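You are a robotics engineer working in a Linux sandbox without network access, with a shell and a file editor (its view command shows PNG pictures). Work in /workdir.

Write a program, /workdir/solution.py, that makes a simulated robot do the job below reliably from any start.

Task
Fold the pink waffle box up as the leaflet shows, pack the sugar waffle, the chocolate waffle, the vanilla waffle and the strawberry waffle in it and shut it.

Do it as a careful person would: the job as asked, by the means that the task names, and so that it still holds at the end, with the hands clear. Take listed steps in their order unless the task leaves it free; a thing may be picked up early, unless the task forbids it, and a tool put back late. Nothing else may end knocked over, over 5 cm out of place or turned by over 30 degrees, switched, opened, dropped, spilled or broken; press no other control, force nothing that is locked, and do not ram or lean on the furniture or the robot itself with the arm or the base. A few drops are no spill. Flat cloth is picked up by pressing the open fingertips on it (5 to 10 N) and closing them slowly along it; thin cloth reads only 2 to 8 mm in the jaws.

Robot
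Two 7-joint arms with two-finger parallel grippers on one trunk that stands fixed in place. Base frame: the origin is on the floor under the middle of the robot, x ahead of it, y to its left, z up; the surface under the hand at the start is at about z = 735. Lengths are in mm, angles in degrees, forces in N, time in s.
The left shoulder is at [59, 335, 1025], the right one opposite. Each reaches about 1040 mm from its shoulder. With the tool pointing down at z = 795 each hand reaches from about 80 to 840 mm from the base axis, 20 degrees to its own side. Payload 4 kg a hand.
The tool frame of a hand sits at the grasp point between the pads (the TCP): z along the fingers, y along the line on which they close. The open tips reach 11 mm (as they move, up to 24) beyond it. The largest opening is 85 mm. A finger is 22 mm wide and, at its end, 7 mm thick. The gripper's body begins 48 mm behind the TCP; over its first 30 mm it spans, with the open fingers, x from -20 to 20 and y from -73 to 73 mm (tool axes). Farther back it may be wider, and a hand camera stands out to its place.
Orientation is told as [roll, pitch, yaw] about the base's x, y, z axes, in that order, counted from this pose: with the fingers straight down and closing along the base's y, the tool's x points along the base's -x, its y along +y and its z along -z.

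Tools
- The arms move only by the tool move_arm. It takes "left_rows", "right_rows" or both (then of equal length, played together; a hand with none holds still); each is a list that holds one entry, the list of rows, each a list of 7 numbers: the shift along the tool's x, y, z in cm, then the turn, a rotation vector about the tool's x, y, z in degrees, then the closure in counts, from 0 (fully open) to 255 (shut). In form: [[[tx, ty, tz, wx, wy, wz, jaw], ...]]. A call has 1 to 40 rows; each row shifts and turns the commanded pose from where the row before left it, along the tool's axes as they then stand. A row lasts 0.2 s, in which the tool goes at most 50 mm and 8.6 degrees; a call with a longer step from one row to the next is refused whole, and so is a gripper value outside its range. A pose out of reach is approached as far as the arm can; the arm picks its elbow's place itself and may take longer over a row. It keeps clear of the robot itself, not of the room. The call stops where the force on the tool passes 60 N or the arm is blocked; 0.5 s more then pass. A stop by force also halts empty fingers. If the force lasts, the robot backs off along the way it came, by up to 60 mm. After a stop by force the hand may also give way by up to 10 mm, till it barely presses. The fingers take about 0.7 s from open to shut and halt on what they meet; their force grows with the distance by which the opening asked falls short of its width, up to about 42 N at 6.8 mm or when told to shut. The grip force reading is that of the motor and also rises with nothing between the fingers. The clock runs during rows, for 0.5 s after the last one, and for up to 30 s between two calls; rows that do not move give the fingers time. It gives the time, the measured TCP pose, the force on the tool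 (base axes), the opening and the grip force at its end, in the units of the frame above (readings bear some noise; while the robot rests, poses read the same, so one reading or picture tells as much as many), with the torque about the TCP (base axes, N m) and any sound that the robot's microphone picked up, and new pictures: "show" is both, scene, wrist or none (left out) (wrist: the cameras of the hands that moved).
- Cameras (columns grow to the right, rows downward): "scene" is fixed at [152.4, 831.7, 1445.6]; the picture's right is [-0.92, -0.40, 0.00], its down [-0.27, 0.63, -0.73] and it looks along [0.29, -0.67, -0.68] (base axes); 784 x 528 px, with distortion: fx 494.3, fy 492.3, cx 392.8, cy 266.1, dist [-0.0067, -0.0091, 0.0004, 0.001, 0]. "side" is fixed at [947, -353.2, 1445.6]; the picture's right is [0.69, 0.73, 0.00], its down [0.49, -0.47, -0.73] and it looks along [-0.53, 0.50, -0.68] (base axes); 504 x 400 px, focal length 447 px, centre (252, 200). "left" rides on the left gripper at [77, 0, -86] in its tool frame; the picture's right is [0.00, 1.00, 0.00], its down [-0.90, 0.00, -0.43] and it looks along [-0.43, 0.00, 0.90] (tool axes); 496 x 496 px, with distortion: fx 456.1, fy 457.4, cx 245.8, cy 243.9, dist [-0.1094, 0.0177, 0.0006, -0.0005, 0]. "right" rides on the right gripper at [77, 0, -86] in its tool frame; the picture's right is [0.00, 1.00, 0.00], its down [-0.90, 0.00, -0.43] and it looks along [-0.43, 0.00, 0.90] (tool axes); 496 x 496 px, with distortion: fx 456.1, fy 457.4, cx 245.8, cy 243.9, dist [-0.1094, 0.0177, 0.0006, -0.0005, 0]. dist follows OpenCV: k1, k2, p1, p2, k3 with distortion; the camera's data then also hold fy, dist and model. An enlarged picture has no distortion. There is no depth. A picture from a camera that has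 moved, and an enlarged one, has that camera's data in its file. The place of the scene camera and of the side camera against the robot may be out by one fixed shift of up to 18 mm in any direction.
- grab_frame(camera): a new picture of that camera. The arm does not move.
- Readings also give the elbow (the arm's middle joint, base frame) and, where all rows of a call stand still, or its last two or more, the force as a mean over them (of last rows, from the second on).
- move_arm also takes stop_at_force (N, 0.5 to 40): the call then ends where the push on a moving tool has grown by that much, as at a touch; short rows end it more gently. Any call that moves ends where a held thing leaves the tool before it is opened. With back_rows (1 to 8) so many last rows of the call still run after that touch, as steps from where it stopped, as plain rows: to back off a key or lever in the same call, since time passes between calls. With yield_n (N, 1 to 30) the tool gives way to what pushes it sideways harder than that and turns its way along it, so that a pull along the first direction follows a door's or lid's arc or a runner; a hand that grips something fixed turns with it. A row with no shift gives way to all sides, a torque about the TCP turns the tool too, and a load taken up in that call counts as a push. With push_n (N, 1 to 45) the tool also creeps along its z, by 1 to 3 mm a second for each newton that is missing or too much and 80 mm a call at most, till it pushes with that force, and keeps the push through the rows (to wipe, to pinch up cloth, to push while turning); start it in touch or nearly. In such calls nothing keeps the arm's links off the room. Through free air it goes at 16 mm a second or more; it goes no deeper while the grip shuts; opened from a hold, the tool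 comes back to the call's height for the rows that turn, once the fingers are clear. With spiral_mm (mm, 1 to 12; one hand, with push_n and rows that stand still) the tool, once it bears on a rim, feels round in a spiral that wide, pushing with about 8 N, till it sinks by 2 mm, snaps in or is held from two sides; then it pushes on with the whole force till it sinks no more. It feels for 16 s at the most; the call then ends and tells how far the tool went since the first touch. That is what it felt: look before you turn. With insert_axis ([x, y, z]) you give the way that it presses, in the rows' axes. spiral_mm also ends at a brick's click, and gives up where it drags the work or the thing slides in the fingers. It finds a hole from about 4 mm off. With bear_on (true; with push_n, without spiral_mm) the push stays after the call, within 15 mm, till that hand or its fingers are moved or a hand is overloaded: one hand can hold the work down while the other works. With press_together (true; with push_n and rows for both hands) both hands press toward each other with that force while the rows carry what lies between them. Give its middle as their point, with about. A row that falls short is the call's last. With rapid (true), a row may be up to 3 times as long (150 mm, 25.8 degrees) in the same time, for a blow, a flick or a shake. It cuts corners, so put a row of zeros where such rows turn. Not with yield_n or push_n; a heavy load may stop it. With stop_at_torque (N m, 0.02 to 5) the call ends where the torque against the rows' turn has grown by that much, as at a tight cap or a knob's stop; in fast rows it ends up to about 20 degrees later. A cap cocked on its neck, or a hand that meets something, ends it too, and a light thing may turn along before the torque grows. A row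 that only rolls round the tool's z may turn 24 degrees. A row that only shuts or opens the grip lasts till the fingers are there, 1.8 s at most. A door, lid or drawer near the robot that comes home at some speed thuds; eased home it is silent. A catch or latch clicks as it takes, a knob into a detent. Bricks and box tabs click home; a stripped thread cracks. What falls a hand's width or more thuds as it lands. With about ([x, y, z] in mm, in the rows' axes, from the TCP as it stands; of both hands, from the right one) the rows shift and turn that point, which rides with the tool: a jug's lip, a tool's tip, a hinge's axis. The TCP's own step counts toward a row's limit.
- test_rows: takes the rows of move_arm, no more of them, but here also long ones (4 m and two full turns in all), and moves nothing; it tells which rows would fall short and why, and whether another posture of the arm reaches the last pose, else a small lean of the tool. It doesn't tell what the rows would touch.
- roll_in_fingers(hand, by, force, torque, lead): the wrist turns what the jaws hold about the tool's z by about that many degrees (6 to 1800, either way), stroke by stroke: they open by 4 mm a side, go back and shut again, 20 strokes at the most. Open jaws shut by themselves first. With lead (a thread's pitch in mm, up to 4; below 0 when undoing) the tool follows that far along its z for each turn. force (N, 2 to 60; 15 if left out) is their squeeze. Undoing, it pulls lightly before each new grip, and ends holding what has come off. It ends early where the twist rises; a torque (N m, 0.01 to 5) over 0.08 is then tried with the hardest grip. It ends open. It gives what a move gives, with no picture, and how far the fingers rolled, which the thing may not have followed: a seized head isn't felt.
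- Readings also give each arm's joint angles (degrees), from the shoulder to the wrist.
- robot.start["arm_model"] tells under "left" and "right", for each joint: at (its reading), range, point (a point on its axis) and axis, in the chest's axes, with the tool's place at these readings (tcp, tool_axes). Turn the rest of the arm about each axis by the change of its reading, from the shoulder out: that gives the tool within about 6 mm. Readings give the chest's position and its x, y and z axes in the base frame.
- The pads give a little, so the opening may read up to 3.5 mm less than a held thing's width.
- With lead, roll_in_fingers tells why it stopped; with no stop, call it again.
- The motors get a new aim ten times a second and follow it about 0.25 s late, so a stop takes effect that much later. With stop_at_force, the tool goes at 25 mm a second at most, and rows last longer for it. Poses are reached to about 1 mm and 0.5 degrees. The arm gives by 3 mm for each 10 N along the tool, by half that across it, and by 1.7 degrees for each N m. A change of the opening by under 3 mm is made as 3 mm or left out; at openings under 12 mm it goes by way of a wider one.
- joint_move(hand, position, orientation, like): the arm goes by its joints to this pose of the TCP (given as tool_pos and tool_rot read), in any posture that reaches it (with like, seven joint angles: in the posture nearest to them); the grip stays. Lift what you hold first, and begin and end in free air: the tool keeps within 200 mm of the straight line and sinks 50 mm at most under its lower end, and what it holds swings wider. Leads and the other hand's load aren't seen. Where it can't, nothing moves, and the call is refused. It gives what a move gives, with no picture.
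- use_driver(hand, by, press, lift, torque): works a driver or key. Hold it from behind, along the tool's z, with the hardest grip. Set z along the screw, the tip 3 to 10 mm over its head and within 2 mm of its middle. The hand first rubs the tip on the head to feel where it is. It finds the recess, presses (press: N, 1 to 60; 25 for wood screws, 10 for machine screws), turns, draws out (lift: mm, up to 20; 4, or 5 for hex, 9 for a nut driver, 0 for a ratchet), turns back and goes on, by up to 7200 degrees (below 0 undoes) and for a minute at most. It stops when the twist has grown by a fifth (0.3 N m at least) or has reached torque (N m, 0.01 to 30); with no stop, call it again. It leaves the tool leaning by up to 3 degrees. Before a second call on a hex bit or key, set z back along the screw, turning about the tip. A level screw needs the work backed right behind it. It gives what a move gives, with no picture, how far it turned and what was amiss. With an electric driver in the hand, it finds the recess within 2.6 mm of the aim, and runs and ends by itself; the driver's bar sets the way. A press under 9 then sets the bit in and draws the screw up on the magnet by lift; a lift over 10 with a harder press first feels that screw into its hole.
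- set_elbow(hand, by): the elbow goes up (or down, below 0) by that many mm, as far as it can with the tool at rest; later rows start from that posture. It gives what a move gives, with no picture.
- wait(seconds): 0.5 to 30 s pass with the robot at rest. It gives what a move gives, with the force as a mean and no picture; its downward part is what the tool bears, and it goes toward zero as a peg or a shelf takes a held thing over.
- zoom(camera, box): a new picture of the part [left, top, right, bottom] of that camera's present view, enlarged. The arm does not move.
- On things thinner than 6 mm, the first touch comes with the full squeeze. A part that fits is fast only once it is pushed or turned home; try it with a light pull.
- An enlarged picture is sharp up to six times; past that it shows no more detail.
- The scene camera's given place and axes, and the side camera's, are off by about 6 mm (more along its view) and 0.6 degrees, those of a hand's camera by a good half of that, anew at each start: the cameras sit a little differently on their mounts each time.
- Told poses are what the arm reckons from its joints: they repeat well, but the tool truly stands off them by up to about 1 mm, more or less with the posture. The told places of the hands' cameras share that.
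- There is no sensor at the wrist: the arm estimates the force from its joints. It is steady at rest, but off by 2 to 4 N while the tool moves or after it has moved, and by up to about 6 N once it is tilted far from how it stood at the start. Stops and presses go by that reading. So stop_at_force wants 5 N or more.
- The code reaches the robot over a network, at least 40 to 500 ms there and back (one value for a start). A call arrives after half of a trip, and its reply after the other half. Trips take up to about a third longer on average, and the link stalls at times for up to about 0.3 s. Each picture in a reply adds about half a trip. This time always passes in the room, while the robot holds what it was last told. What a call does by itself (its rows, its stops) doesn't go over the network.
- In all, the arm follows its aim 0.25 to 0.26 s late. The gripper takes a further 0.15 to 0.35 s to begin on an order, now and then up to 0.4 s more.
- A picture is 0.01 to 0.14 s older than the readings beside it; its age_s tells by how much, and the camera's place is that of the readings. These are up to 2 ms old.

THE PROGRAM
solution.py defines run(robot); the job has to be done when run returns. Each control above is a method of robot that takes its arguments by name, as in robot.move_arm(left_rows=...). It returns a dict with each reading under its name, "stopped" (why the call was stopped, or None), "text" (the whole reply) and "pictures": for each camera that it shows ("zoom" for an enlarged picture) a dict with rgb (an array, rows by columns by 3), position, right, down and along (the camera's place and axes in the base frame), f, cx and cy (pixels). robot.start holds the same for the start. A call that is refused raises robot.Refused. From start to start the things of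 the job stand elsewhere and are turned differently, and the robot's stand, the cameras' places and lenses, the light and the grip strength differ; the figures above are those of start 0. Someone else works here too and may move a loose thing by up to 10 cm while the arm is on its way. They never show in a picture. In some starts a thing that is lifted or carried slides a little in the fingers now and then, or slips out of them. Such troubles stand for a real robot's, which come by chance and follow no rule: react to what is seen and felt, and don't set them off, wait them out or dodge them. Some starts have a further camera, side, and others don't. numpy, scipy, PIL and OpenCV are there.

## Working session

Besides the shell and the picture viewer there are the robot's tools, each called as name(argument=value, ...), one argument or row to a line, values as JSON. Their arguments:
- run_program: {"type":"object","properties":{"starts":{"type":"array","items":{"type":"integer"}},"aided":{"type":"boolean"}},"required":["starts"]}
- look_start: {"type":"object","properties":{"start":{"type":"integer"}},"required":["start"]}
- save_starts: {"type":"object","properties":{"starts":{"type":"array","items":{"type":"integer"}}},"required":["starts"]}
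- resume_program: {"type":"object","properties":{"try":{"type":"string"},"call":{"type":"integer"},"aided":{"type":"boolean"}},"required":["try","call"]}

Start 0 reads:
clock: 0.0
left_tool_pos: [478.9, 256.7, 1059.1]
left_tool_rot: [0.0, 0.0, 0.1]
left_wrist_force: [0.0, 0.0, 0.0]
left_torque: [0.0, 0.0, 0.0]
left_width: 85.1
left_gripper_force: 0.0
left_joint angles: [-7.4, 17.9, -23.9, 84.3, 7.3, 79.4, 163.2]
left_elbow: [185.0, 352.1, 1426.0]
right_tool_pos: [429.0, -166.3, 1067.0]
right_tool_rot: [0.0, -0.1, 0.0]
right_wrist_force: [0.0, 0.0, 0.0]
right_torque: [0.0, 0.0, 0.0]
right_width: 85.1
right_gripper_force: 0.1
right_joint angles: [-9.1, 18.1, -45.0, 86.6, 12.9, 80.6, 143.3]
right_elbow: [184.0, -357.1, 1426.1]
chest position: [-0.2, -0.0, 1025.0]
chest axes: [[1.0, 0.0004, 0.0], [-0.0004, 1.0, 0.0], [0.0, 0.0, 1.0]]
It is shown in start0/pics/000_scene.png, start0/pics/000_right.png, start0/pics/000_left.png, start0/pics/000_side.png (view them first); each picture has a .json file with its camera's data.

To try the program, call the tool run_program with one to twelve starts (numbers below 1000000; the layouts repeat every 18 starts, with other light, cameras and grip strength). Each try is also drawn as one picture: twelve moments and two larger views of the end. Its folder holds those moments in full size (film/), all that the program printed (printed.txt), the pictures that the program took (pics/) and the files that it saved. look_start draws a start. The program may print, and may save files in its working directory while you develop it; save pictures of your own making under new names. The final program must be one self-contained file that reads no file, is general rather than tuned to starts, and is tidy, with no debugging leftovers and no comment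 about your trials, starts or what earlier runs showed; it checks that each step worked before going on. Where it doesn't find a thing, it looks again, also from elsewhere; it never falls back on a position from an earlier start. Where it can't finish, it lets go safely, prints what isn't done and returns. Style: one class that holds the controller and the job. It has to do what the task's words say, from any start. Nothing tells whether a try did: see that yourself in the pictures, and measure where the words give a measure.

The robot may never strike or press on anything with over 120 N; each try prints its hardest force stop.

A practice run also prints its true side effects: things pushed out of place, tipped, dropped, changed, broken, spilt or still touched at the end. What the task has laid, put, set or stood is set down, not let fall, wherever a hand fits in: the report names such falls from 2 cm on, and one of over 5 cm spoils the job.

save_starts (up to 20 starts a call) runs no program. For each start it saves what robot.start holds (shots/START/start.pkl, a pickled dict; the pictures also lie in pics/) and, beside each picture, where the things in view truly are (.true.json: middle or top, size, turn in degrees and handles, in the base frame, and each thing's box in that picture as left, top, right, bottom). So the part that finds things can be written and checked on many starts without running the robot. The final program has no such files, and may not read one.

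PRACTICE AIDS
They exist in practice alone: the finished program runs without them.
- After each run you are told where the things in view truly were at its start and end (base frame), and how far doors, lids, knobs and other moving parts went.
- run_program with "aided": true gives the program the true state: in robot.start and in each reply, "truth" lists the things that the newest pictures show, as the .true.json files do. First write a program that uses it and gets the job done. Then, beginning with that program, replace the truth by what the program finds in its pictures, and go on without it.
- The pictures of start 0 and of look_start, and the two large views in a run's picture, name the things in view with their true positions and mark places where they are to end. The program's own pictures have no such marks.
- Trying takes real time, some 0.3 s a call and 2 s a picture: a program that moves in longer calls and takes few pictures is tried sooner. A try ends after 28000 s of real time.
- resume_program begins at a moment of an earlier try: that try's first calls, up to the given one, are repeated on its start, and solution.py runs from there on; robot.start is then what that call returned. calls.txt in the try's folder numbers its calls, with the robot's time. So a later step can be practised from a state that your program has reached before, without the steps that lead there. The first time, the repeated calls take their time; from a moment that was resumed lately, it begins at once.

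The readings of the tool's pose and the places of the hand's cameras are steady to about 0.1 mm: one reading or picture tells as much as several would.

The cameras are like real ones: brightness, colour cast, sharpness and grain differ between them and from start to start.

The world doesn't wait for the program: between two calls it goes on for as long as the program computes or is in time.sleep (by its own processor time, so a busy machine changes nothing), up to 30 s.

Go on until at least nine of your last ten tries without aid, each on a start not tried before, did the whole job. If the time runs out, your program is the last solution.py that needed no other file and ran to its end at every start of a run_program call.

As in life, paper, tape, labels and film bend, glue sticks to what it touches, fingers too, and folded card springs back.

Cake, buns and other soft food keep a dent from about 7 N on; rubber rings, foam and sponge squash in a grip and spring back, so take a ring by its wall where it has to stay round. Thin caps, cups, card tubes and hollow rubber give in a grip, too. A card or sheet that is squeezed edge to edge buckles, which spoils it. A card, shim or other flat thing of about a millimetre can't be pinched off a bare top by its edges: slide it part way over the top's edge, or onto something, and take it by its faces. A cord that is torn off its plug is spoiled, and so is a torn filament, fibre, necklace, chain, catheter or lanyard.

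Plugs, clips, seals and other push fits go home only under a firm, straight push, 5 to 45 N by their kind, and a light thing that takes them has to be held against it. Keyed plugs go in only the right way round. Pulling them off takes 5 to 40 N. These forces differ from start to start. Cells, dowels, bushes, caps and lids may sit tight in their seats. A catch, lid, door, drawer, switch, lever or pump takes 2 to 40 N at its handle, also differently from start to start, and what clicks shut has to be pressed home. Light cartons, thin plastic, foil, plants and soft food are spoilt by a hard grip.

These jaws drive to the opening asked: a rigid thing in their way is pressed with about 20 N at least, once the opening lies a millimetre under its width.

```bash
cd /workdir; ls -laR . | head -50; cat start0/pics/*.json | head -150
```

```text
.:
total 16
drwxr-xr-x  4 agent agent 4096 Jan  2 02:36 .
drwxr-xr-x 22 root  root  4096 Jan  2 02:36 ..
drwxr-xr-x  2 agent agent 4096 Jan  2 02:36 pics
drwxr-xr-x  3 agent agent 4096 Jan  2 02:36 start0

./pics:
total 8
drwxr-xr-x 2 agent agent 4096 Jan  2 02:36 .
drwxr-xr-x 4 agent agent 4096 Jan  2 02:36 ..

./start0:
total 12
drwxr-xr-x 3 agent agent 4096 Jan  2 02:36 .
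drwxr-xr-x 4 agent agent 4096 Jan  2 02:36 ..
drwxr-xr-x 2 agent agent 4096 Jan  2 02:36 pics

./start0/pics:
total 1704
drwxr-xr-x 2 agent agent   4096 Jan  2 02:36 .
drwxr-xr-x 3 agent agent   4096 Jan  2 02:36 ..
-rw-r--r-- 1 agent agent    271 Jan  1  1970 000_left.json
-rw-r--r-- 1 agent agent 373253 Jan  1  1970 000_left.png
-rw-r--r-- 1 agent agent    271 Jan  1  1970 000_right.json
-rw-r--r-- 1 agent agent 372759 Jan  1  1970 000_right.png
-rw-r--r-- 1 agent agent    275 Jan  1  1970 000_scene.json
-rw-r--r-- 1 agent agent 616150 Jan  1  1970 000_scene.png
-rw-r--r-- 1 agent agent    194 Jan  1  1970 000_side.json
-rw-r--r-- 1 agent agent 347401 Jan  1  1970 000_side.png
{"position": [402.4, 257.2, 1145.2], "right": [-0.001, 1.0, 0.0001], "down": [0.9023, 0.0009, 0.4311], "along": [0.4311, 0.0006, -0.9023], "f": 456.1, "cx": 245.8, "cy": 243.9, "fy": 457.4, "dist": [-0.1094, 0.0177, 0.0006, -0.0005, 0], "model": "radial", "age_s": 0.097}{"position": [352.3, -164.9, 1154.2], "right": [0.0004, 1.0, 0.0008], "down": [0.9017, -0.0007, 0.4322], "along": [0.4322, 0.0005, -0.9017], "f": 456.1, "cx": 245.8, "cy": 243.9, "fy": 457.4, "dist": [-0.1094, 0.0177, 0.0006, -0.0005, 0], "model": "radial", "age_s": 0.1}{"position": [152.4, 831.7, 1445.6], "right": [-0.9169, -0.3992, 0.0], "down": [-0.2729, 0.6269, -0.7297], "along": [0.2913, -0.6691, -0.6837], "f": 494.3, "cx": 392.8, "cy": 266.1, "fy": 492.3, "dist": [-0.0067, -0.0091, 0.0004, 0.001, 0], "model": "radial", "age_s": 0.069}{"position": [947.0, -353.2, 1445.6], "right": [0.6876, 0.7261, 0.0], "down": [0.495, -0.4687, -0.7317], "along": [-0.5313, 0.5031, -0.6817], "f": 447.2, "cx": 252.0, "cy": 200.0, "age_s": 0.09}
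```

View /workdir/start0/pics/000_scene.png

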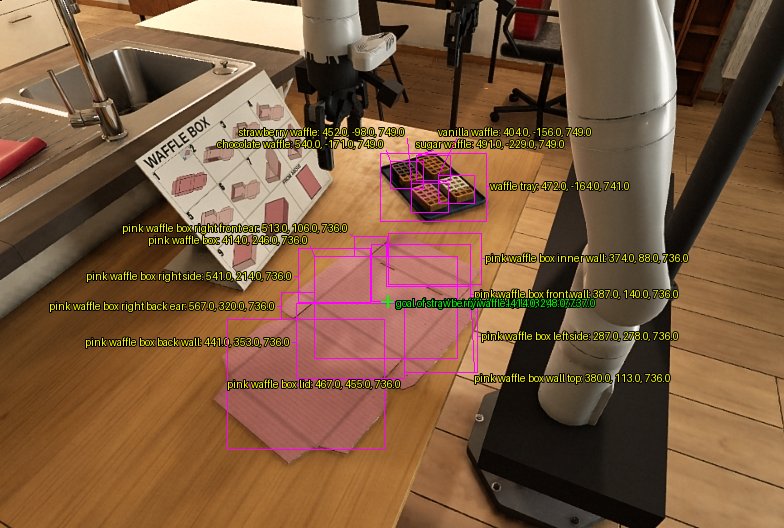

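View /workdir/start0/pics/000_right.png

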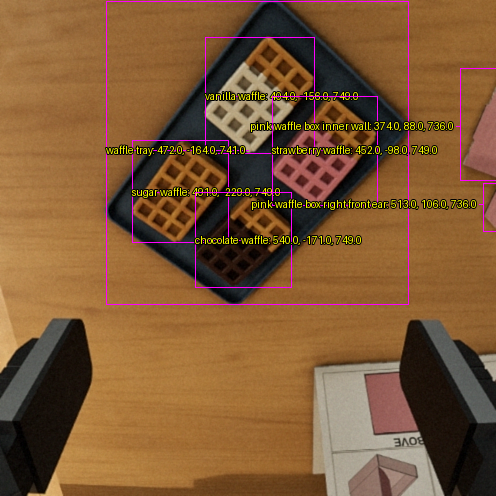

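View /workdir/start0/pics/000_left.png

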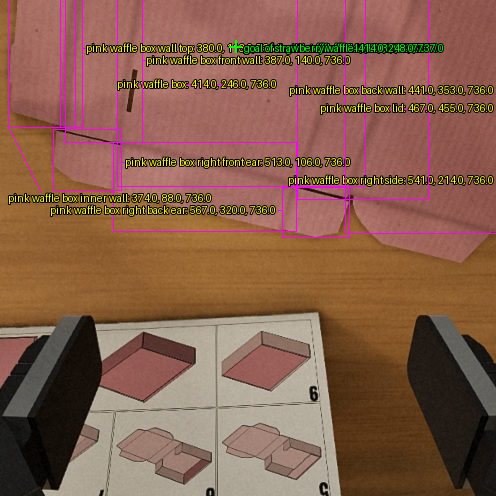

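View /workdir/start0/pics/000_side.png

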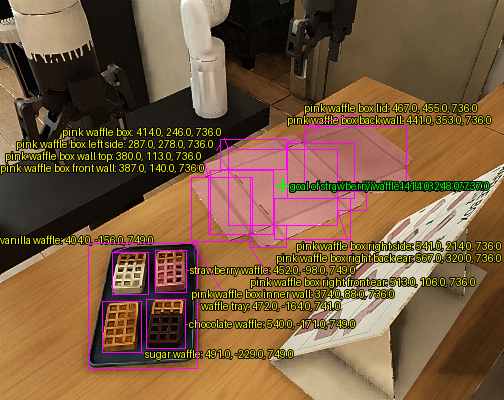

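save_starts(
  starts=[0,1,2,3,4,5,6,7,8,9,10,11,12,13,14,15,16,17],
)

```text
shots/0: start.pkl, pics/000_scene.true.json, pics/000_right.true.json, pics/000_left.true.json, pics/000_side.true.json
shots/1: start.pkl, pics/000_scene.true.json, pics/000_right.true.json, pics/000_left.true.json, pics/000_side.true.json
shots/2: start.pkl, pics/000_scene.true.json, pics/000_right.true.json, pics/000_left.true.json, pics/000_side.true.json
shots/3: start.pkl, pics/000_scene.true.json, pics/000_right.true.json, pics/000_left.true.json, pics/000_side.true.json
shots/4: start.pkl, pics/000_scene.true.json, pics/000_right.true.json, pics/000_left.true.json, pics/000_side.true.json
shots/5: start.pkl, pics/000_scene.true.json, pics/000_right.true.json, pics/000_left.true.json, pics/000_side.true.json
shots/6: start.pkl, pics/000_scene.true.json, pics/000_right.true.json, pics/000_left.true.json, pics/000_side.true.json
shots/7: start.pkl, pics/000_scene.true.json, pics/000_right.true.json, pics/000_left.true.json, pics/000_side.true.json
shots/8: start.pkl, pics/000_scene.true.json, pics/000_right.true.json, pics/000_left.true.json, pics/000_side.true.json
shots/9: start.pkl, pics/000_scene.true.json, pics/000_right.true.json, pics/000_left.true.json, pics/000_side.true.json
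shots/10: start.pkl, pics/000_scene.true.json, pics/000_right.true.json, pics/000_left.true.json, pics/000_side.true.json
shots/11: start.pkl, pics/000_scene.true.json, pics/000_right.true.json, pics/000_left.true.json, pics/000_side.true.json
shots/12: start.pkl, pics/000_scene.true.json, pics/000_right.true.json, pics/000_left.true.json, pics/000_side.true.json
shots/13: start.pkl, pics/000_scene.true.json, pics/000_right.true.json, pics/000_left.true.json, pics/000_side.true.json
shots/14: start.pkl, pics/000_scene.true.json, pics/000_right.true.json, pics/000_left.true.json, pics/000_side.true.json
shots/15: start.pkl, pics/000_scene.true.json, pics/000_right.true.json, pics/000_left.true.json, pics/000_side.true.json
shots/16: start.pkl, pics/000_scene.true.json, pics/000_right.true.json, pics/000_left.true.json, pics/000_side.true.json
shots/17: start.pkl, pics/000_scene.true.json, pics/000_right.true.json, pics/000_left.true.json, pics/000_side.true.json
```

```bash
cd /workdir; ls; ls -R shots/0; nproc; free -g; python3 -c "import cv2, numpy, scipy; print(cv2.__version__, numpy.__version__, scipy.__version__)"; pip list 2>/dev/null
```

```text
pics
shots
start0
shots/0:
pics
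start.pkl

shots/0/pics:
000_left.json
000_left.png
000_left.true.json
000_right.json
000_right.png
000_right.true.json
000_scene.json
000_scene.png
000_scene.true.json
000_side.json
000_side.png
000_side.true.json
2
               total        used        free      shared  buff/cache   available
Mem:               3           0           3           0           0           3
Swap:              0           0           0
4.12.0 2.3.5 1.16.1
```

```bash
cd /workdir; cat shots/0/pics/000_scene.true.json; echo; python3 -c "
import pickle
s=pickle.load(open('shots/0/start.pkl','rb'))
for k,v in s.items():
    if k=='pictures':
        for c,p in v.items(): print(c,{kk:(vv if kk!='rgb' else vv.shape) for kk,vv in p.items()})
    else: print(k,':',v)
"
```

```text
{"time_s": 0.0, "things": [{"name": "pink waffle box", "centre": [414.0, 246.0, 736.0], "size": [212.0, 171.0, 2.0], "yaw": -14.0, "tilt": 0, "foot_top_z": [735.0, 737.0], "box": [314, 256, 457, 358]}, {"name": "sugar waffle", "centre": [491.0, -229.0, 749.0], "size": [84.0, 55.0, 20.0], "yaw": -38.0, "tilt": 0, "foot_top_z": [739.0, 759.0], "box": [416, 155, 450, 180]}, {"name": "pink waffle box inside", "top": [414.0, 248.0, 737.0], "size": [186.0, 136.0], "yaw": -14.0}, {"name": "chocolate waffle", "centre": [540.0, -171.0, 749.0], "size": [84.0, 55.0, 20.0], "yaw": -43.0, "tilt": 0, "foot_top_z": [739.0, 759.0], "box": [390, 161, 423, 188]}, {"name": "vanilla waffle", "centre": [404.0, -156.0, 749.0], "size": [84.0, 55.0, 20.0], "yaw": -41.0, "tilt": 0, "foot_top_z": [739.0, 759.0], "box": [438, 175, 474, 203]}, {"name": "strawberry waffle", "centre": [452.0, -98.0, 749.0], "size": [84.0, 55.0, 20.0], "yaw": -37.0, "tilt": 0, "foot_top_z": [739.0, 759.0], "box": [411, 183, 448, 212]}, {"name": "pink waffle box right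 side", "centre": [541.0, 214.0, 736.0], "moves": "turns", "axis": [-0.25, -0.97, 0.0], "pivot": [517.0, 220.0, 736.0], "now": 0.0, "shut_open": [90.0, 0.0], "box": [298, 248, 370, 302]}, {"name": "waffle tray", "centre": [472.0, -164.0, 741.0], "size": [170.0, 250.0, 12.0], "yaw": -130.0, "tilt": 0, "foot_top_z": [735.0, 747.0], "box": [380, 153, 486, 221]}, {"name": "pink waffle box back wall", "centre": [441.0, 353.0, 736.0], "moves": "turns", "axis": [0.97, -0.25, 0.0], "pivot": [435.0, 329.0, 736.0], "now": -0.0, "shut_open": [90.0, 0.0], "box": [296, 303, 404, 378]}, {"name": "pink waffle box right back ear", "centre": [567.0, 320.0, 736.0], "handles": [[568.0, 341.0, 736.0]], "moves": "turns", "axis": [0.97, -0.25, 0.0], "pivot": [561.0, 294.0, 736.0], "now": 0.0, "shut_open": [90.0, 0.0], "box": [281, 292, 314, 319]}, {"name": "pink waffle box front wall", "centre": [387.0, 140.0, 736.0], "moves": "turns", "axis": [-0.97, 0.25, 0.0], "pivot": [393.0, 163.0, 736.0], "now": -0.0, "shut_open": [90.0, 0.0], "box": [371, 244, 470, 301]}, {"name": "pink waffle box right front ear", "centre": [513.0, 106.0, 736.0], "handles": [[503.0, 85.0, 736.0]], "moves": "turns", "axis": [-0.97, 0.25, 0.0], "pivot": [521.0, 134.0, 736.0], "now": -0.0, "shut_open": [90.0, 0.0], "box": [354, 236, 387, 256]}, {"name": "pink waffle box wall top", "centre": [380.0, 113.0, 736.0], "moves": "turns", "axis": [-0.97, 0.25, 0.0], "pivot": [381.0, 116.0, 736.0], "now": -0.0, "shut_open": [90.0, 0.0], "box": [386, 244, 470, 286]}, {"name": "pink waffle box left side", "centre": [287.0, 278.0, 736.0], "moves": "turns", "axis": [0.25, 0.97, 0.0], "pivot": [311.0, 272.0, 736.0], "now": 0.0, "shut_open": [90.0, 0.0], "box": [404, 302, 477, 372]}, {"name": "pink waffle box lid", "centre": [467.0, 455.0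, 736.0], "moves": "turns", "axis": [0.97, -0.25, 0.0], "pivot": [447.0, 376.0, 736.0], "now": 0.0, "shut_open": [90.0, 0.0], "box": [227, 319, 384, 449]}, {"name": "pink waffle box inner wall", "centre": [374.0, 88.0, 736.0], "handles": [[370.0, 72.0, 736.0]], "moves": "turns", "axis": [-0.97, 0.25, 0.0], "pivot": [379.0, 111.0, 736.0], "now": -0.0, "shut_open": [90.0, 0.0], "box": [388, 233, 481, 284]}]}
stopped : None
text : clock: 0.0
left_tool_pos: [478.9, 256.7, 1059.1]
left_tool_rot: [0.0, 0.0, 0.1]
left_wrist_force: [0.0, 0.0, 0.0]
left_torque: [0.0, 0.0, 0.0]
left_width: 85.1
left_gripper_force: 0.0
left_joint angles: [-7.4, 17.9, -23.9, 84.3, 7.3, 79.4, 163.2]
left_elbow: [185.0, 352.1, 1426.0]
right_tool_pos: [429.0, -166.3, 1067.0]
right_tool_rot: [0.0, -0.1, 0.0]
right_wrist_force: [0.0, 0.0, 0.0]
right_torque: [0.0, 0.0, 0.0]
right_width: 85.1
right_gripper_force: 0.1
right_joint angles: [-9.1, 18.1, -45.0, 86.6, 12.9, 80.6, 143.3]
right_elbow: [184.0, -357.1, 1426.1]
chest position: [-0.2, -0.0, 1025.0]
chest axes: [[1.0, 0.0004, 0.0], [-0.0004, 1.0, 0.0], [0.0, 0.0, 1.0]]
clock : 0.0
left_tool_pos : [478.9, 256.7, 1059.1]
left_tool_rot : [0.0, 0.0, 0.1]
left_wrist_force : [0.0, 0.0, 0.0]
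left_torque : [0.0, 0.0, 0.0]
left_width : 85.1
left_gripper_force : 0.0
left_joint angles : [-7.4, 17.9, -23.9, 84.3, 7.3, 79.4, 163.2]
left_elbow : [185.0, 352.1, 1426.0]
right_tool_pos : [429.0, -166.3, 1067.0]
right_tool_rot : [0.0, -0.1, 0.0]
right_wrist_force : [0.0, 0.0, 0.0]
right_torque : [0.0, 0.0, 0.0]
right_width : 85.1
right_gripper_force : 0.1
right_joint angles : [-9.1, 18.1, -45.0, 86.6, 12.9, 80.6, 143.3]
right_elbow : [184.0, -357.1, 1426.1]
chest position : [-0.2, -0.0, 1025.0]
chest axes : [[1.0, 0.0004, 0.0], [-0.0004, 1.0, 0.0], [0.0, 0.0, 1.0]]
scene {'position': array([ 152.4,  831.7, 1445.6]), 'right': array([-0.9169, -0.3992,  0.    ]), 'down': array([-0.2729,  0.6269, -0.7297]), 'along': array([ 0.2913, -0.6691, -0.6837]), 'f': 494.3, 'cx': 392.8, 'cy': 266.1, 'fy': 492.3, 'dist': array([-0.0067, -0.0091,  0.0004,  0.001 ,  0.    ]), 'model': 'radial', 'age_s': 0.069, 'rgb': (528, 784, 3)}
right {'position': array([ 352.3, -164.9, 1154.2]), 'right': array([4.e-04, 1.e+00, 8.e-04]), 'down': array([ 9.017e-01, -7.000e-04,  4.322e-01]), 'along': array([ 4.322e-01,  5.000e-04, -9.017e-01]), 'f': 456.1, 'cx': 245.8, 'cy': 243.9, 'fy': 457.4, 'dist': array([-0.1094,  0.0177,  0.0006, -0.0005,  0.    ]), 'model': 'radial', 'age_s': 0.1, 'rgb': (496, 496, 3)}
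left {'position': array([ 402.4,  257.2, 1145.2]), 'right': array([-1.e-03,  1.e+00,  1.e-04]), 'down': array([9.023e-01, 9.000e-04, 4.311e-01]), 'along': array([ 4.311e-01,  6.000e-04, -9.023e-01]), 'f': 456.1, 'cx': 245.8, 'cy': 243.9, 'fy': 457.4, 'dist': array([-0.1094,  0.0177,  0.0006, -0.0005,  0.    ]), 'model': 'radial', 'age_s': 0.097, 'rgb': (496, 496, 3)}
side {'position': array([ 947. , -353.2, 1445.6]), 'right': array([0.6876, 0.7261, 0.    ]), 'down': array([ 0.495 , -0.4687, -0.7317]), 'along': array([-0.5313,  0.5031, -0.6817]), 'f': 447.2, 'cx': 252.0, 'cy': 200.0, 'age_s': 0.09, 'rgb': (400, 504, 3)}
arm_model : {'left': {'at': [-7.4, 17.92, -23.87, 84.26, 7.26, 79.38, 163.16], 'range': [[-175.0, 175.0], [-126.0, 126.0], [-175.0, 175.0], [2.0, 145.0], [-175.0, 175.0], [-117.0, 117.0], [-175.0, 175.0]], 'point': [[60.0, 330.0, -128.4], [59.3, 335.3, 0.0], [122.7, 350.0, 200.2], [185.2, 352.2, 401.1], [379.6, 287.0, 363.4], [479.2, 256.7, 343.8], [479.1, 256.6, 176.4]], 'axis': [[0.0, 0.0, -1.0], [-0.1288, 0.9917, 0.0], [0.3052, 0.0396, 0.9515], [0.264, 0.9564, -0.1245], [0.9409, -0.2838, -0.1849], [0.2887, 0.9574, -0.0003], [-0.0006, -0.0001, -1.0]], 'slides': [False, False, False, False, False, False, False], 'tcp': [479.0, 256.5, 34.3], 'tool_axes': [[-1.0, -0.0009, 0.0006], [-0.0009, 1.0, -0.0001], [-0.0006, -0.0001, -1.0]]}, 'right': {'at': [-9.06, 18.08, -45.02, 86.58, 12.87, 80.6, 143.31], 'range': [[-175.0, 175.0], [-126.0, 126.0], [-175.0, 175.0], [2.0, 145.0], [-175.0, 175.0], [-117.0, 117.0], [-175.0, 175.0]], 'point': [[60.0, -330.0, -128.4], [59.2, -335.3, 0.0], [122.6, -351.9, 200.0], [183.5, -357.0, 401.4], [345.1, -229.2, 369.0], [428.8, -166.7, 351.8], [428.9, -166.5, 184.3]], 'axis': [[0.0, 0.0, 1.0], [0.1574, 0.9875, 0.0], [-0.3064, 0.0488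, -0.9507], [-0.5528, 0.8039, 0.2195], [-0.7918, -0.5888, 0.1622], [-0.5968, 0.8024, -0.0003], [-0.001, -0.0004, 1.0]], 'slides': [False, False, False, False, False, False, False], 'tcp': [429.0, -166.4, 42.3], 'tool_axes': [[-1.0, 0.0009, -0.001], [0.0009, 1.0, 0.0004], [0.001, 0.0004, -1.0]]}}
```

```bash
cd /workdir; mkdir -p view; python3 -c "
from PIL import Image
for g in range(2):
    W=Image.new('RGB',(3*653,3*440))
    for i in range(9):
        im=Image.open(f'shots/{g*9+i}/pics/000_scene.png').resize((653,440))
        W.paste(im,((i%3)*653,(i//3)*440))
    W.save(f'view/scenes{g}.png')
"
```

```text
(no output)
```

View /workdir/view/scenes0.png

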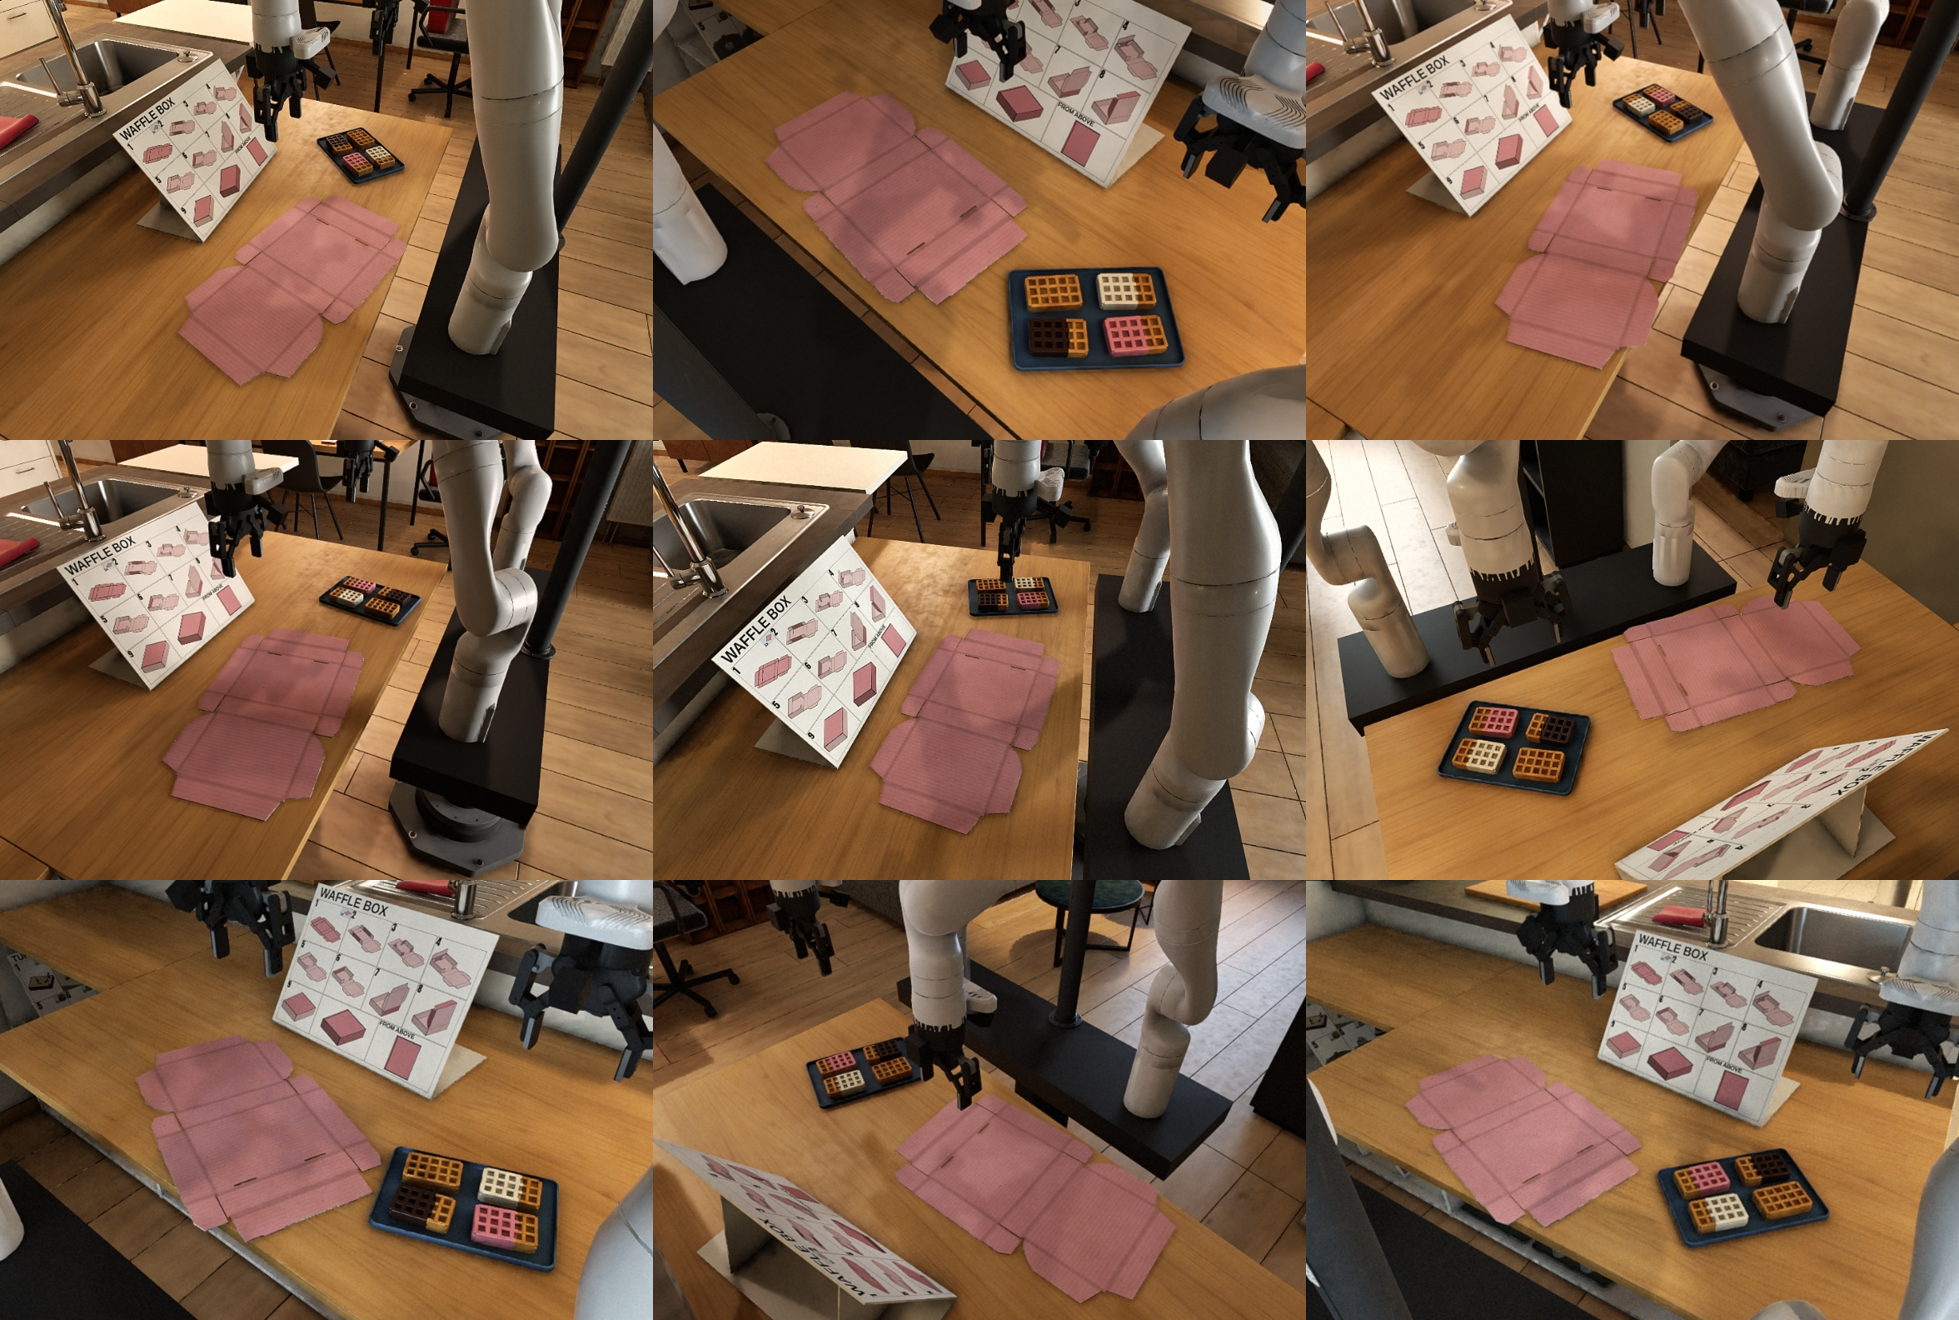

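View /workdir/view/scenes1.png

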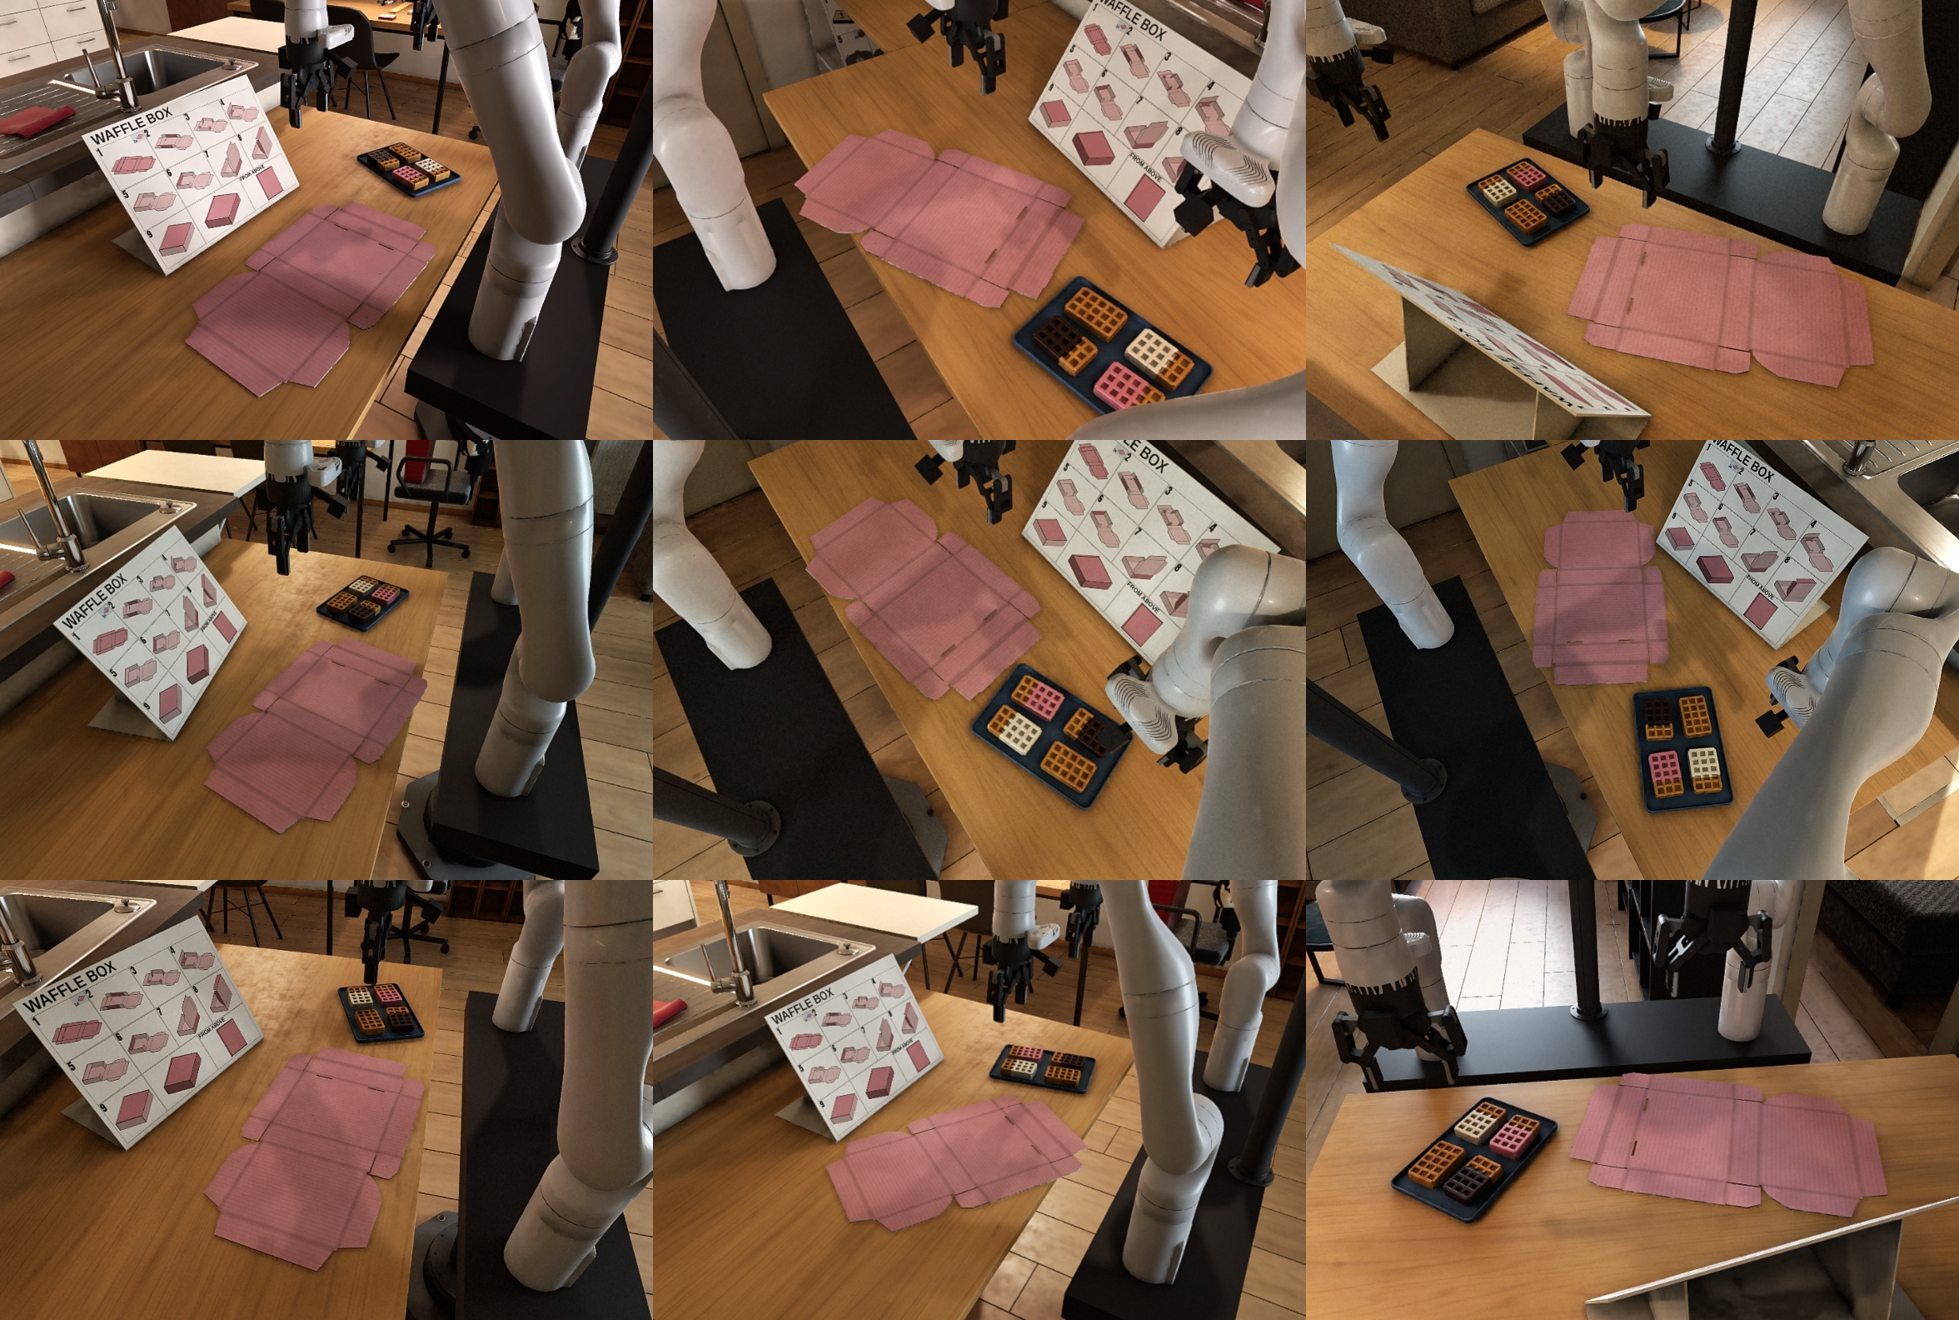

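```bash
cd /workdir; python3 -c "
import json,pickle,glob
for i in range(18):
    T={}
    for f in glob.glob(f'shots/{i}/pics/*.true.json'):
        for t in json.load(open(f))['things']: T[t['name']]=t
    s=pickle.load(open(f'shots/{i}/start.pkl','rb'))
    b=T['pink waffle box']; tr=T['waffle tray']
    print(i,b['centre'],b['size'],b['yaw'],'tray',tr['centre'],tr['yaw'],'L',s['left_tool_pos'],'R',s['right_tool_pos'],list(s['pictures'].keys()), s['chest position'], T['sugar waffle']['size'])
    if i==0: names=set(T)
    names|=set(T)
print(names)
"
cat > solution.py <<'EOF'
import numpy as np
def run(robot):
    robot.zoom(camera='scene', box=[330,60,610,330])
    robot.zoom(camera='scene', box=[350,60,490,170])
    robot.zoom(camera='scene', box=[460,70,600,180])
    robot.zoom(camera='scene', box=[340,120,480,230])
    robot.zoom(camera='scene', box=[440,140,580,260])
EOF
```

```text
0 [414.0, 246.0, 736.0] [212.0, 171.0, 2.0] -14.0 tray [472.0, -164.0, 741.0] -130.0 L [478.9, 256.7, 1059.1] R [429.0, -166.3, 1067.0] ['scene', 'right', 'left', 'side'] [-0.2, -0.0, 1025.0] [84.0, 55.0, 20.0]
1 [380.0, 149.0, 736.0] [212.0, 171.0, 2.0] -6.0 tray [403.0, -219.0, 741.0] 43.0 L [530.3, 117.9, 974.0] R [449.2, -305.2, 1070.2] ['scene', 'right', 'left', 'side'] [0.1, 0.2, 1024.8] [84.0, 55.0, 20.0]
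2 [400.0, 254.0, 736.0] [212.0, 171.0, 2.0] 9.0 tray [483.0, -174.0, 741.0] 66.0 L [508.8, 192.8, 983.6] R [517.1, -166.9, 997.1] ['scene', 'right', 'left', 'side'] [0.0, 0.1, 1024.7] [84.0, 55.0, 20.0]
3 [447.0, 351.0, 736.0] [212.0, 171.0, 2.0] 9.0 tray [395.0, -54.0, 741.0] 82.0 L [509.0, 367.0, 1021.6] R [454.2, -72.4, 1027.8] ['scene', 'right', 'left', 'side'] [-0.0, -0.1, 1024.9] [84.0, 55.0, 20.0]Traceback (most recent call last):
  File "<string>", line 8, in <module>
    b=T['pink waffle box']; tr=T['waffle tray']
                               ~^^^^^^^^^^^^^^^
KeyError: 'waffle tray'
```

run_program(
  starts=[8],
  aided=true,
)

```text
start 8: the program ran to its end; ended at 3 s after 5 calls; force stops 0; side effects: none; picture: runs/002_start8/film.png
truly, at the start (base frame, mm): pink waffle box middle [407.0, 234.0, 736.0], turned -18.0 degrees; sugar waffle middle [494.0, -220.0, 749.0], turned -43.0 degrees; pink waffle box inside top [408.0, 236.0, 737.0], turned -18.0 degrees; chocolate waffle middle [548.0, -166.0, 749.0], turned -48.0 degrees; vanilla waffle middle [413.0, -140.0, 749.0], turned -46.0 degrees; strawberry waffle middle [467.0, -85.0, 749.0], turned -42.0 degrees; waffle tray middle [481.0, -153.0, 741.0], turned -135.0 degrees; pink waffle box front wall middle [373.0, 130.0, 736.0], turned to -0.0 degrees (shut 90.0, open 0.0); pink waffle box right front ear middle [496.0, 87.0, 736.0], turned to -0.0 degrees (shut 90.0, open 0.0); pink waffle box wall top middle [364.0, 104.0, 736.0], turned to -0.0 degrees (shut 90.0, open 0.0); pink waffle box inner wall middle [356.0, 79.0, 736.0], turned to -0.0 degrees (shut 90.0, open 0.0); pink waffle box right side middle [531.0, 193.0, 736.0], turned to 0.0 degrees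 (shut 90.0, open 0.0); pink waffle box left front ear middle [248.0, 169.0, 736.0], turned to -0.0 degrees (shut 90.0, open 0.0); pink waffle box back wall middle [442.0, 339.0, 736.0], turned to -0.0 degrees (shut 90.0, open 0.0); pink waffle box right back ear middle [565.0, 297.0, 736.0], turned to 0.0 degrees (shut 90.0, open 0.0); pink waffle box left side middle [283.0, 275.0, 736.0], turned to 0.0 degrees (shut 90.0, open 0.0)
truly, at the end (base frame, mm): pink waffle box middle [407.0, 234.0, 736.0], turned -18.0 degrees; sugar waffle middle [494.0, -220.0, 749.0], turned -43.0 degrees; pink waffle box inside top [408.0, 236.0, 737.0], turned -18.0 degrees; chocolate waffle middle [548.0, -166.0, 749.0], turned -48.0 degrees; vanilla waffle middle [413.0, -140.0, 749.0], turned -46.0 degrees; strawberry waffle middle [467.0, -85.0, 749.0], turned -42.0 degrees; waffle tray middle [481.0, -153.0, 741.0], turned -135.0 degrees; pink waffle box front wall middle [373.0, 130.0, 736.0], turned to -0.0 degrees (shut 90.0, open 0.0); pink waffle box right front ear middle [496.0, 87.0, 736.0], turned to -0.0 degrees (shut 90.0, open 0.0); pink waffle box wall top middle [364.0, 104.0, 736.0], turned to -0.0 degrees (shut 90.0, open 0.0); pink waffle box inner wall middle [356.0, 79.0, 736.0], turned to -0.0 degrees (shut 90.0, open 0.0); pink waffle box right side middle [531.0, 193.0, 736.0], turned to 0.0 degrees (shut 90.0, open 0.0); pink waffle box left front ear middle [248.0, 169.0, 736.0], turned to -0.0 degrees (shut 90.0, open 0.0); pink waffle box back wall middle [442.0, 339.0, 736.0], turned to -0.0 degrees (shut 90.0, open 0.0); pink waffle box right back ear middle [565.0, 297.0, 736.0], turned to 0.0 degrees (shut 90.0, open 0.0); pink waffle box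 left side middle [283.0, 275.0, 736.0], turned to 0.0 degrees (shut 90.0, open 0.0)
truly, parts that move: pink waffle box front wall turns from 90 (shut) to 0 (open) degrees: -0 at the start, -0 to -0 on the way, -0 at the end; pink waffle box right front ear turns from 90 (shut) to 0 (open) degrees: -0 at the start, -0 to -0 on the way, -0 at the end; pink waffle box wall top turns from 90 (shut) to 0 (open) degrees: -0 at the start, -0 to -0 on the way, -0 at the end; pink waffle box inner wall turns from 90 (shut) to 0 (open) degrees: -0 at the start, -0 to -0 on the way, -0 at the end; pink waffle box right side turns from 90 (shut) to 0 (open) degrees: 0 at the start, 0 to 0 on the way, 0 at the end; pink waffle box left front ear turns from 90 (shut) to 0 (open) degrees: -0 at the start, -0 to -0 on the way, -0 at the end; pink waffle box back wall turns from 90 (shut) to 0 (open) degrees: -0 at the start, -0 to -0 on the way, -0 at the end; pink waffle box right back ear turns from 90 (shut) to 0 (open) degrees: 0 at the start, 0 to 0 on the way, 0 at the end
```

```bash
cd /workdir; ls -R runs/002_start8; cat runs/002_start8/calls.txt; python3 -c "
import json,pickle,glob
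names=set()
for i in range(18):
    T={}
    for f in glob.glob(f'shots/{i}/pics/*.true.json'):
        for t in json.load(open(f))['things']: T[t['name']]=t
    s=pickle.load(open(f'shots/{i}/start.pkl','rb'))
    b=T['pink waffle box']; tr=T.get('waffle tray',{'centre':None,'yaw':None})
    print(i,b['centre'],b['size'],b['yaw'],'tray',tr['centre'],tr['yaw'],'L',s['left_tool_pos'],'R',s['right_tool_pos'],list(s['pictures'].keys()))
    names|=set(T)
print(names)
"
python3 -c "
from PIL import Image
import glob
fs=sorted(glob.glob('/workdir/runs/002_start8/pics/*zoom*.png'))
for f in fs: print(f, Image.open(f).size)
"
```

```text
runs/002_start8:
calls.txt
film
film.png
pics
printed.txt
solution.py

runs/002_start8/film:
00_0s.png
01_0s.png
02_0s.png
03_0s.png
04_0s.png
05_0s.png
06_3s.png
07_3s.png
08_3s.png
09_3s.png
10_3s.png
11_3s.png

runs/002_start8/pics:
000_left.json
000_left.png
000_right.json
000_right.png
000_scene.json
000_scene.png
000_side.json
000_side.png
001_zoom.json
001_zoom.png
002_zoom.json
002_zoom.png
003_zoom.json
003_zoom.png
004_zoom.json
004_zoom.png
005_zoom.json
005_zoom.png
1 0.2 s zoom
2 0.8 s zoom
3 1.4 s zoom
4 2.1 s zoom
5 2.7 s zoom
0 [414.0, 246.0, 736.0] [212.0, 171.0, 2.0] -14.0 tray [472.0, -164.0, 741.0] -130.0 L [478.9, 256.7, 1059.1] R [429.0, -166.3, 1067.0] ['scene', 'right', 'left', 'side']
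1 [380.0, 149.0, 736.0] [212.0, 171.0, 2.0] -6.0 tray [403.0, -219.0, 741.0] 43.0 L [530.3, 117.9, 974.0] R [449.2, -305.2, 1070.2] ['scene', 'right', 'left', 'side']
2 [400.0, 254.0, 736.0] [212.0, 171.0, 2.0] 9.0 tray [483.0, -174.0, 741.0] 66.0 L [508.8, 192.8, 983.6] R [517.1, -166.9, 997.1] ['scene', 'right', 'left', 'side']
3 [447.0, 351.0, 736.0] [212.0, 171.0, 2.0] 9.0 tray [395.0, -54.0, 741.0] 82.0 L [509.0, 367.0, 1021.6] R [454.2, -72.4, 1027.8] ['scene', 'right', 'left', 'side']
4 [415.0, 73.0, 736.0] [212.0, 171.0, 2.0] -7.0 tray None None L [374.0, 34.7, 1045.0] R [534.8, -563.5, 976.6] ['scene', 'right', 'left', 'side']
5 [349.0, 253.0, 736.0] [212.0, 171.0, 2.0] -7.0 tray [372.0, -182.0, 741.0] -36.0 L [521.7, 284.8, 1047.6] R [439.9, -135.5, 1055.0] ['scene', 'right', 'left', 'side']
6 [450.0, 194.0, 736.0] [212.0, 171.0, 2.0] -23.0 tray [534.0, -138.0, 741.0] 20.0 L [428.6, 166.8, 1070.4] R [491.4, -232.4, 1058.9] ['scene', 'right', 'left', 'side']
7 [417.0, 227.0, 736.0] [212.0, 171.0, 2.0] 9.0 tray [454.0, -189.0, 741.0] 72.0 L [507.7, 194.5, 979.8] R [504.1, -203.2, 1044.5] ['scene', 'right', 'left', 'side']
8 [407.0, 234.0, 736.0] [212.0, 171.0, 2.0] -18.0 tray [481.0, -153.0, 741.0] -135.0 L [437.1, 142.4, 1073.7] R [541.0, -317.5, 1003.9] ['scene', 'right', 'left', 'side']
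9 [389.0, 276.0, 736.0] [212.0, 171.0, 2.0] -5.0 tray [419.0, -135.0, 741.0] -117.0 L [500.5, 210.9, 1004.3] R [423.2, -179.4, 1065.3] ['scene', 'right', 'left', 'side']
10 [434.0, 233.0, 736.0] [212.0, 171.0, 2.0] 28.0 tray [466.0, -122.0, 741.0] 14.0 L [470.4, 271.5, 1009.4] R [510.3, -187.5, 1025.8] ['scene', 'right', 'left', 'side']
11 [405.0, 115.0, 736.0] [212.0, 171.0, 2.0] 18.0 tray None None L [459.6, 27.1, 979.5] R [558.0, -442.8, 991.4] ['scene', 'right', 'left', 'side']
12 [400.0, 214.0, 736.0] [212.0, 171.0, 2.0] -14.0 tray [452.0, -168.0, 741.0] -18.0 L [492.3, 229.8, 1059.0] R [511.8, -183.4, 1016.9] ['scene', 'right', 'left', 'side']
13 [428.0, 208.0, 736.0] [212.0, 171.0, 2.0] 12.0 tray [461.0, -128.0, 741.0] -158.0 L [506.8, 196.0, 1013.6] R [490.0, -235.2, 988.7] ['scene', 'right', 'left', 'side']
14 [424.0, 200.0, 736.0] [212.0, 171.0, 2.0] -26.0 tray [422.0, -172.0, 741.0] -22.0 L [494.0, 226.9, 1051.9] R [523.2, -286.2, 1004.1] ['scene', 'right', 'left', 'side']
15 [418.0, 72.0, 736.0] [212.0, 171.0, 2.0] -7.0 tray [390.0, -299.0, 741.0] 23.0 L [376.7, -7.7, 1014.8] R [471.4, -509.9, 1010.0] ['scene', 'right', 'left', 'side']
16 [450.0, 180.0, 736.0] [212.0, 171.0, 2.0] -34.0 tray [478.0, -165.0, 741.0] 101.0 L [441.4, 129.0, 1045.5] R [420.7, -185.5, 1069.5] ['scene', 'right', 'left', 'side']
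17 [367.0, 151.0, 736.0] [212.0, 171.0, 2.0] -17.0 tray [387.0, -210.0, 741.0] -123.0 L [434.0, 152.8, 1069.0] R [489.7, -235.9, 991.8] ['scene', 'right', 'left', 'side']
{'pink waffle box front wall', 'pink waffle box right back ear', 'pink waffle box back wall', 'strawberry waffle', 'pink waffle box left front ear', 'waffle tray', 'pink waffle box left back ear', 'pink waffle box right side', 'pink waffle box right front ear', 'chocolate waffle', 'sugar waffle', 'pink waffle box inner wall', 'vanilla waffle', 'pink waffle box inside', 'pink waffle box left side', 'pink waffle box', 'pink waffle box right lid wing', 'pink waffle box lid', 'waffle box leaflet', 'pink waffle box wall top'}
/workdir/runs/002_start8/pics/001_zoom.png (784, 527)
/workdir/runs/002_start8/pics/002_zoom.png (784, 527)
/workdir/runs/002_start8/pics/003_zoom.png (784, 527)
/workdir/runs/002_start8/pics/004_zoom.png (784, 527)
/workdir/runs/002_start8/pics/005_zoom.png (784, 527)
```

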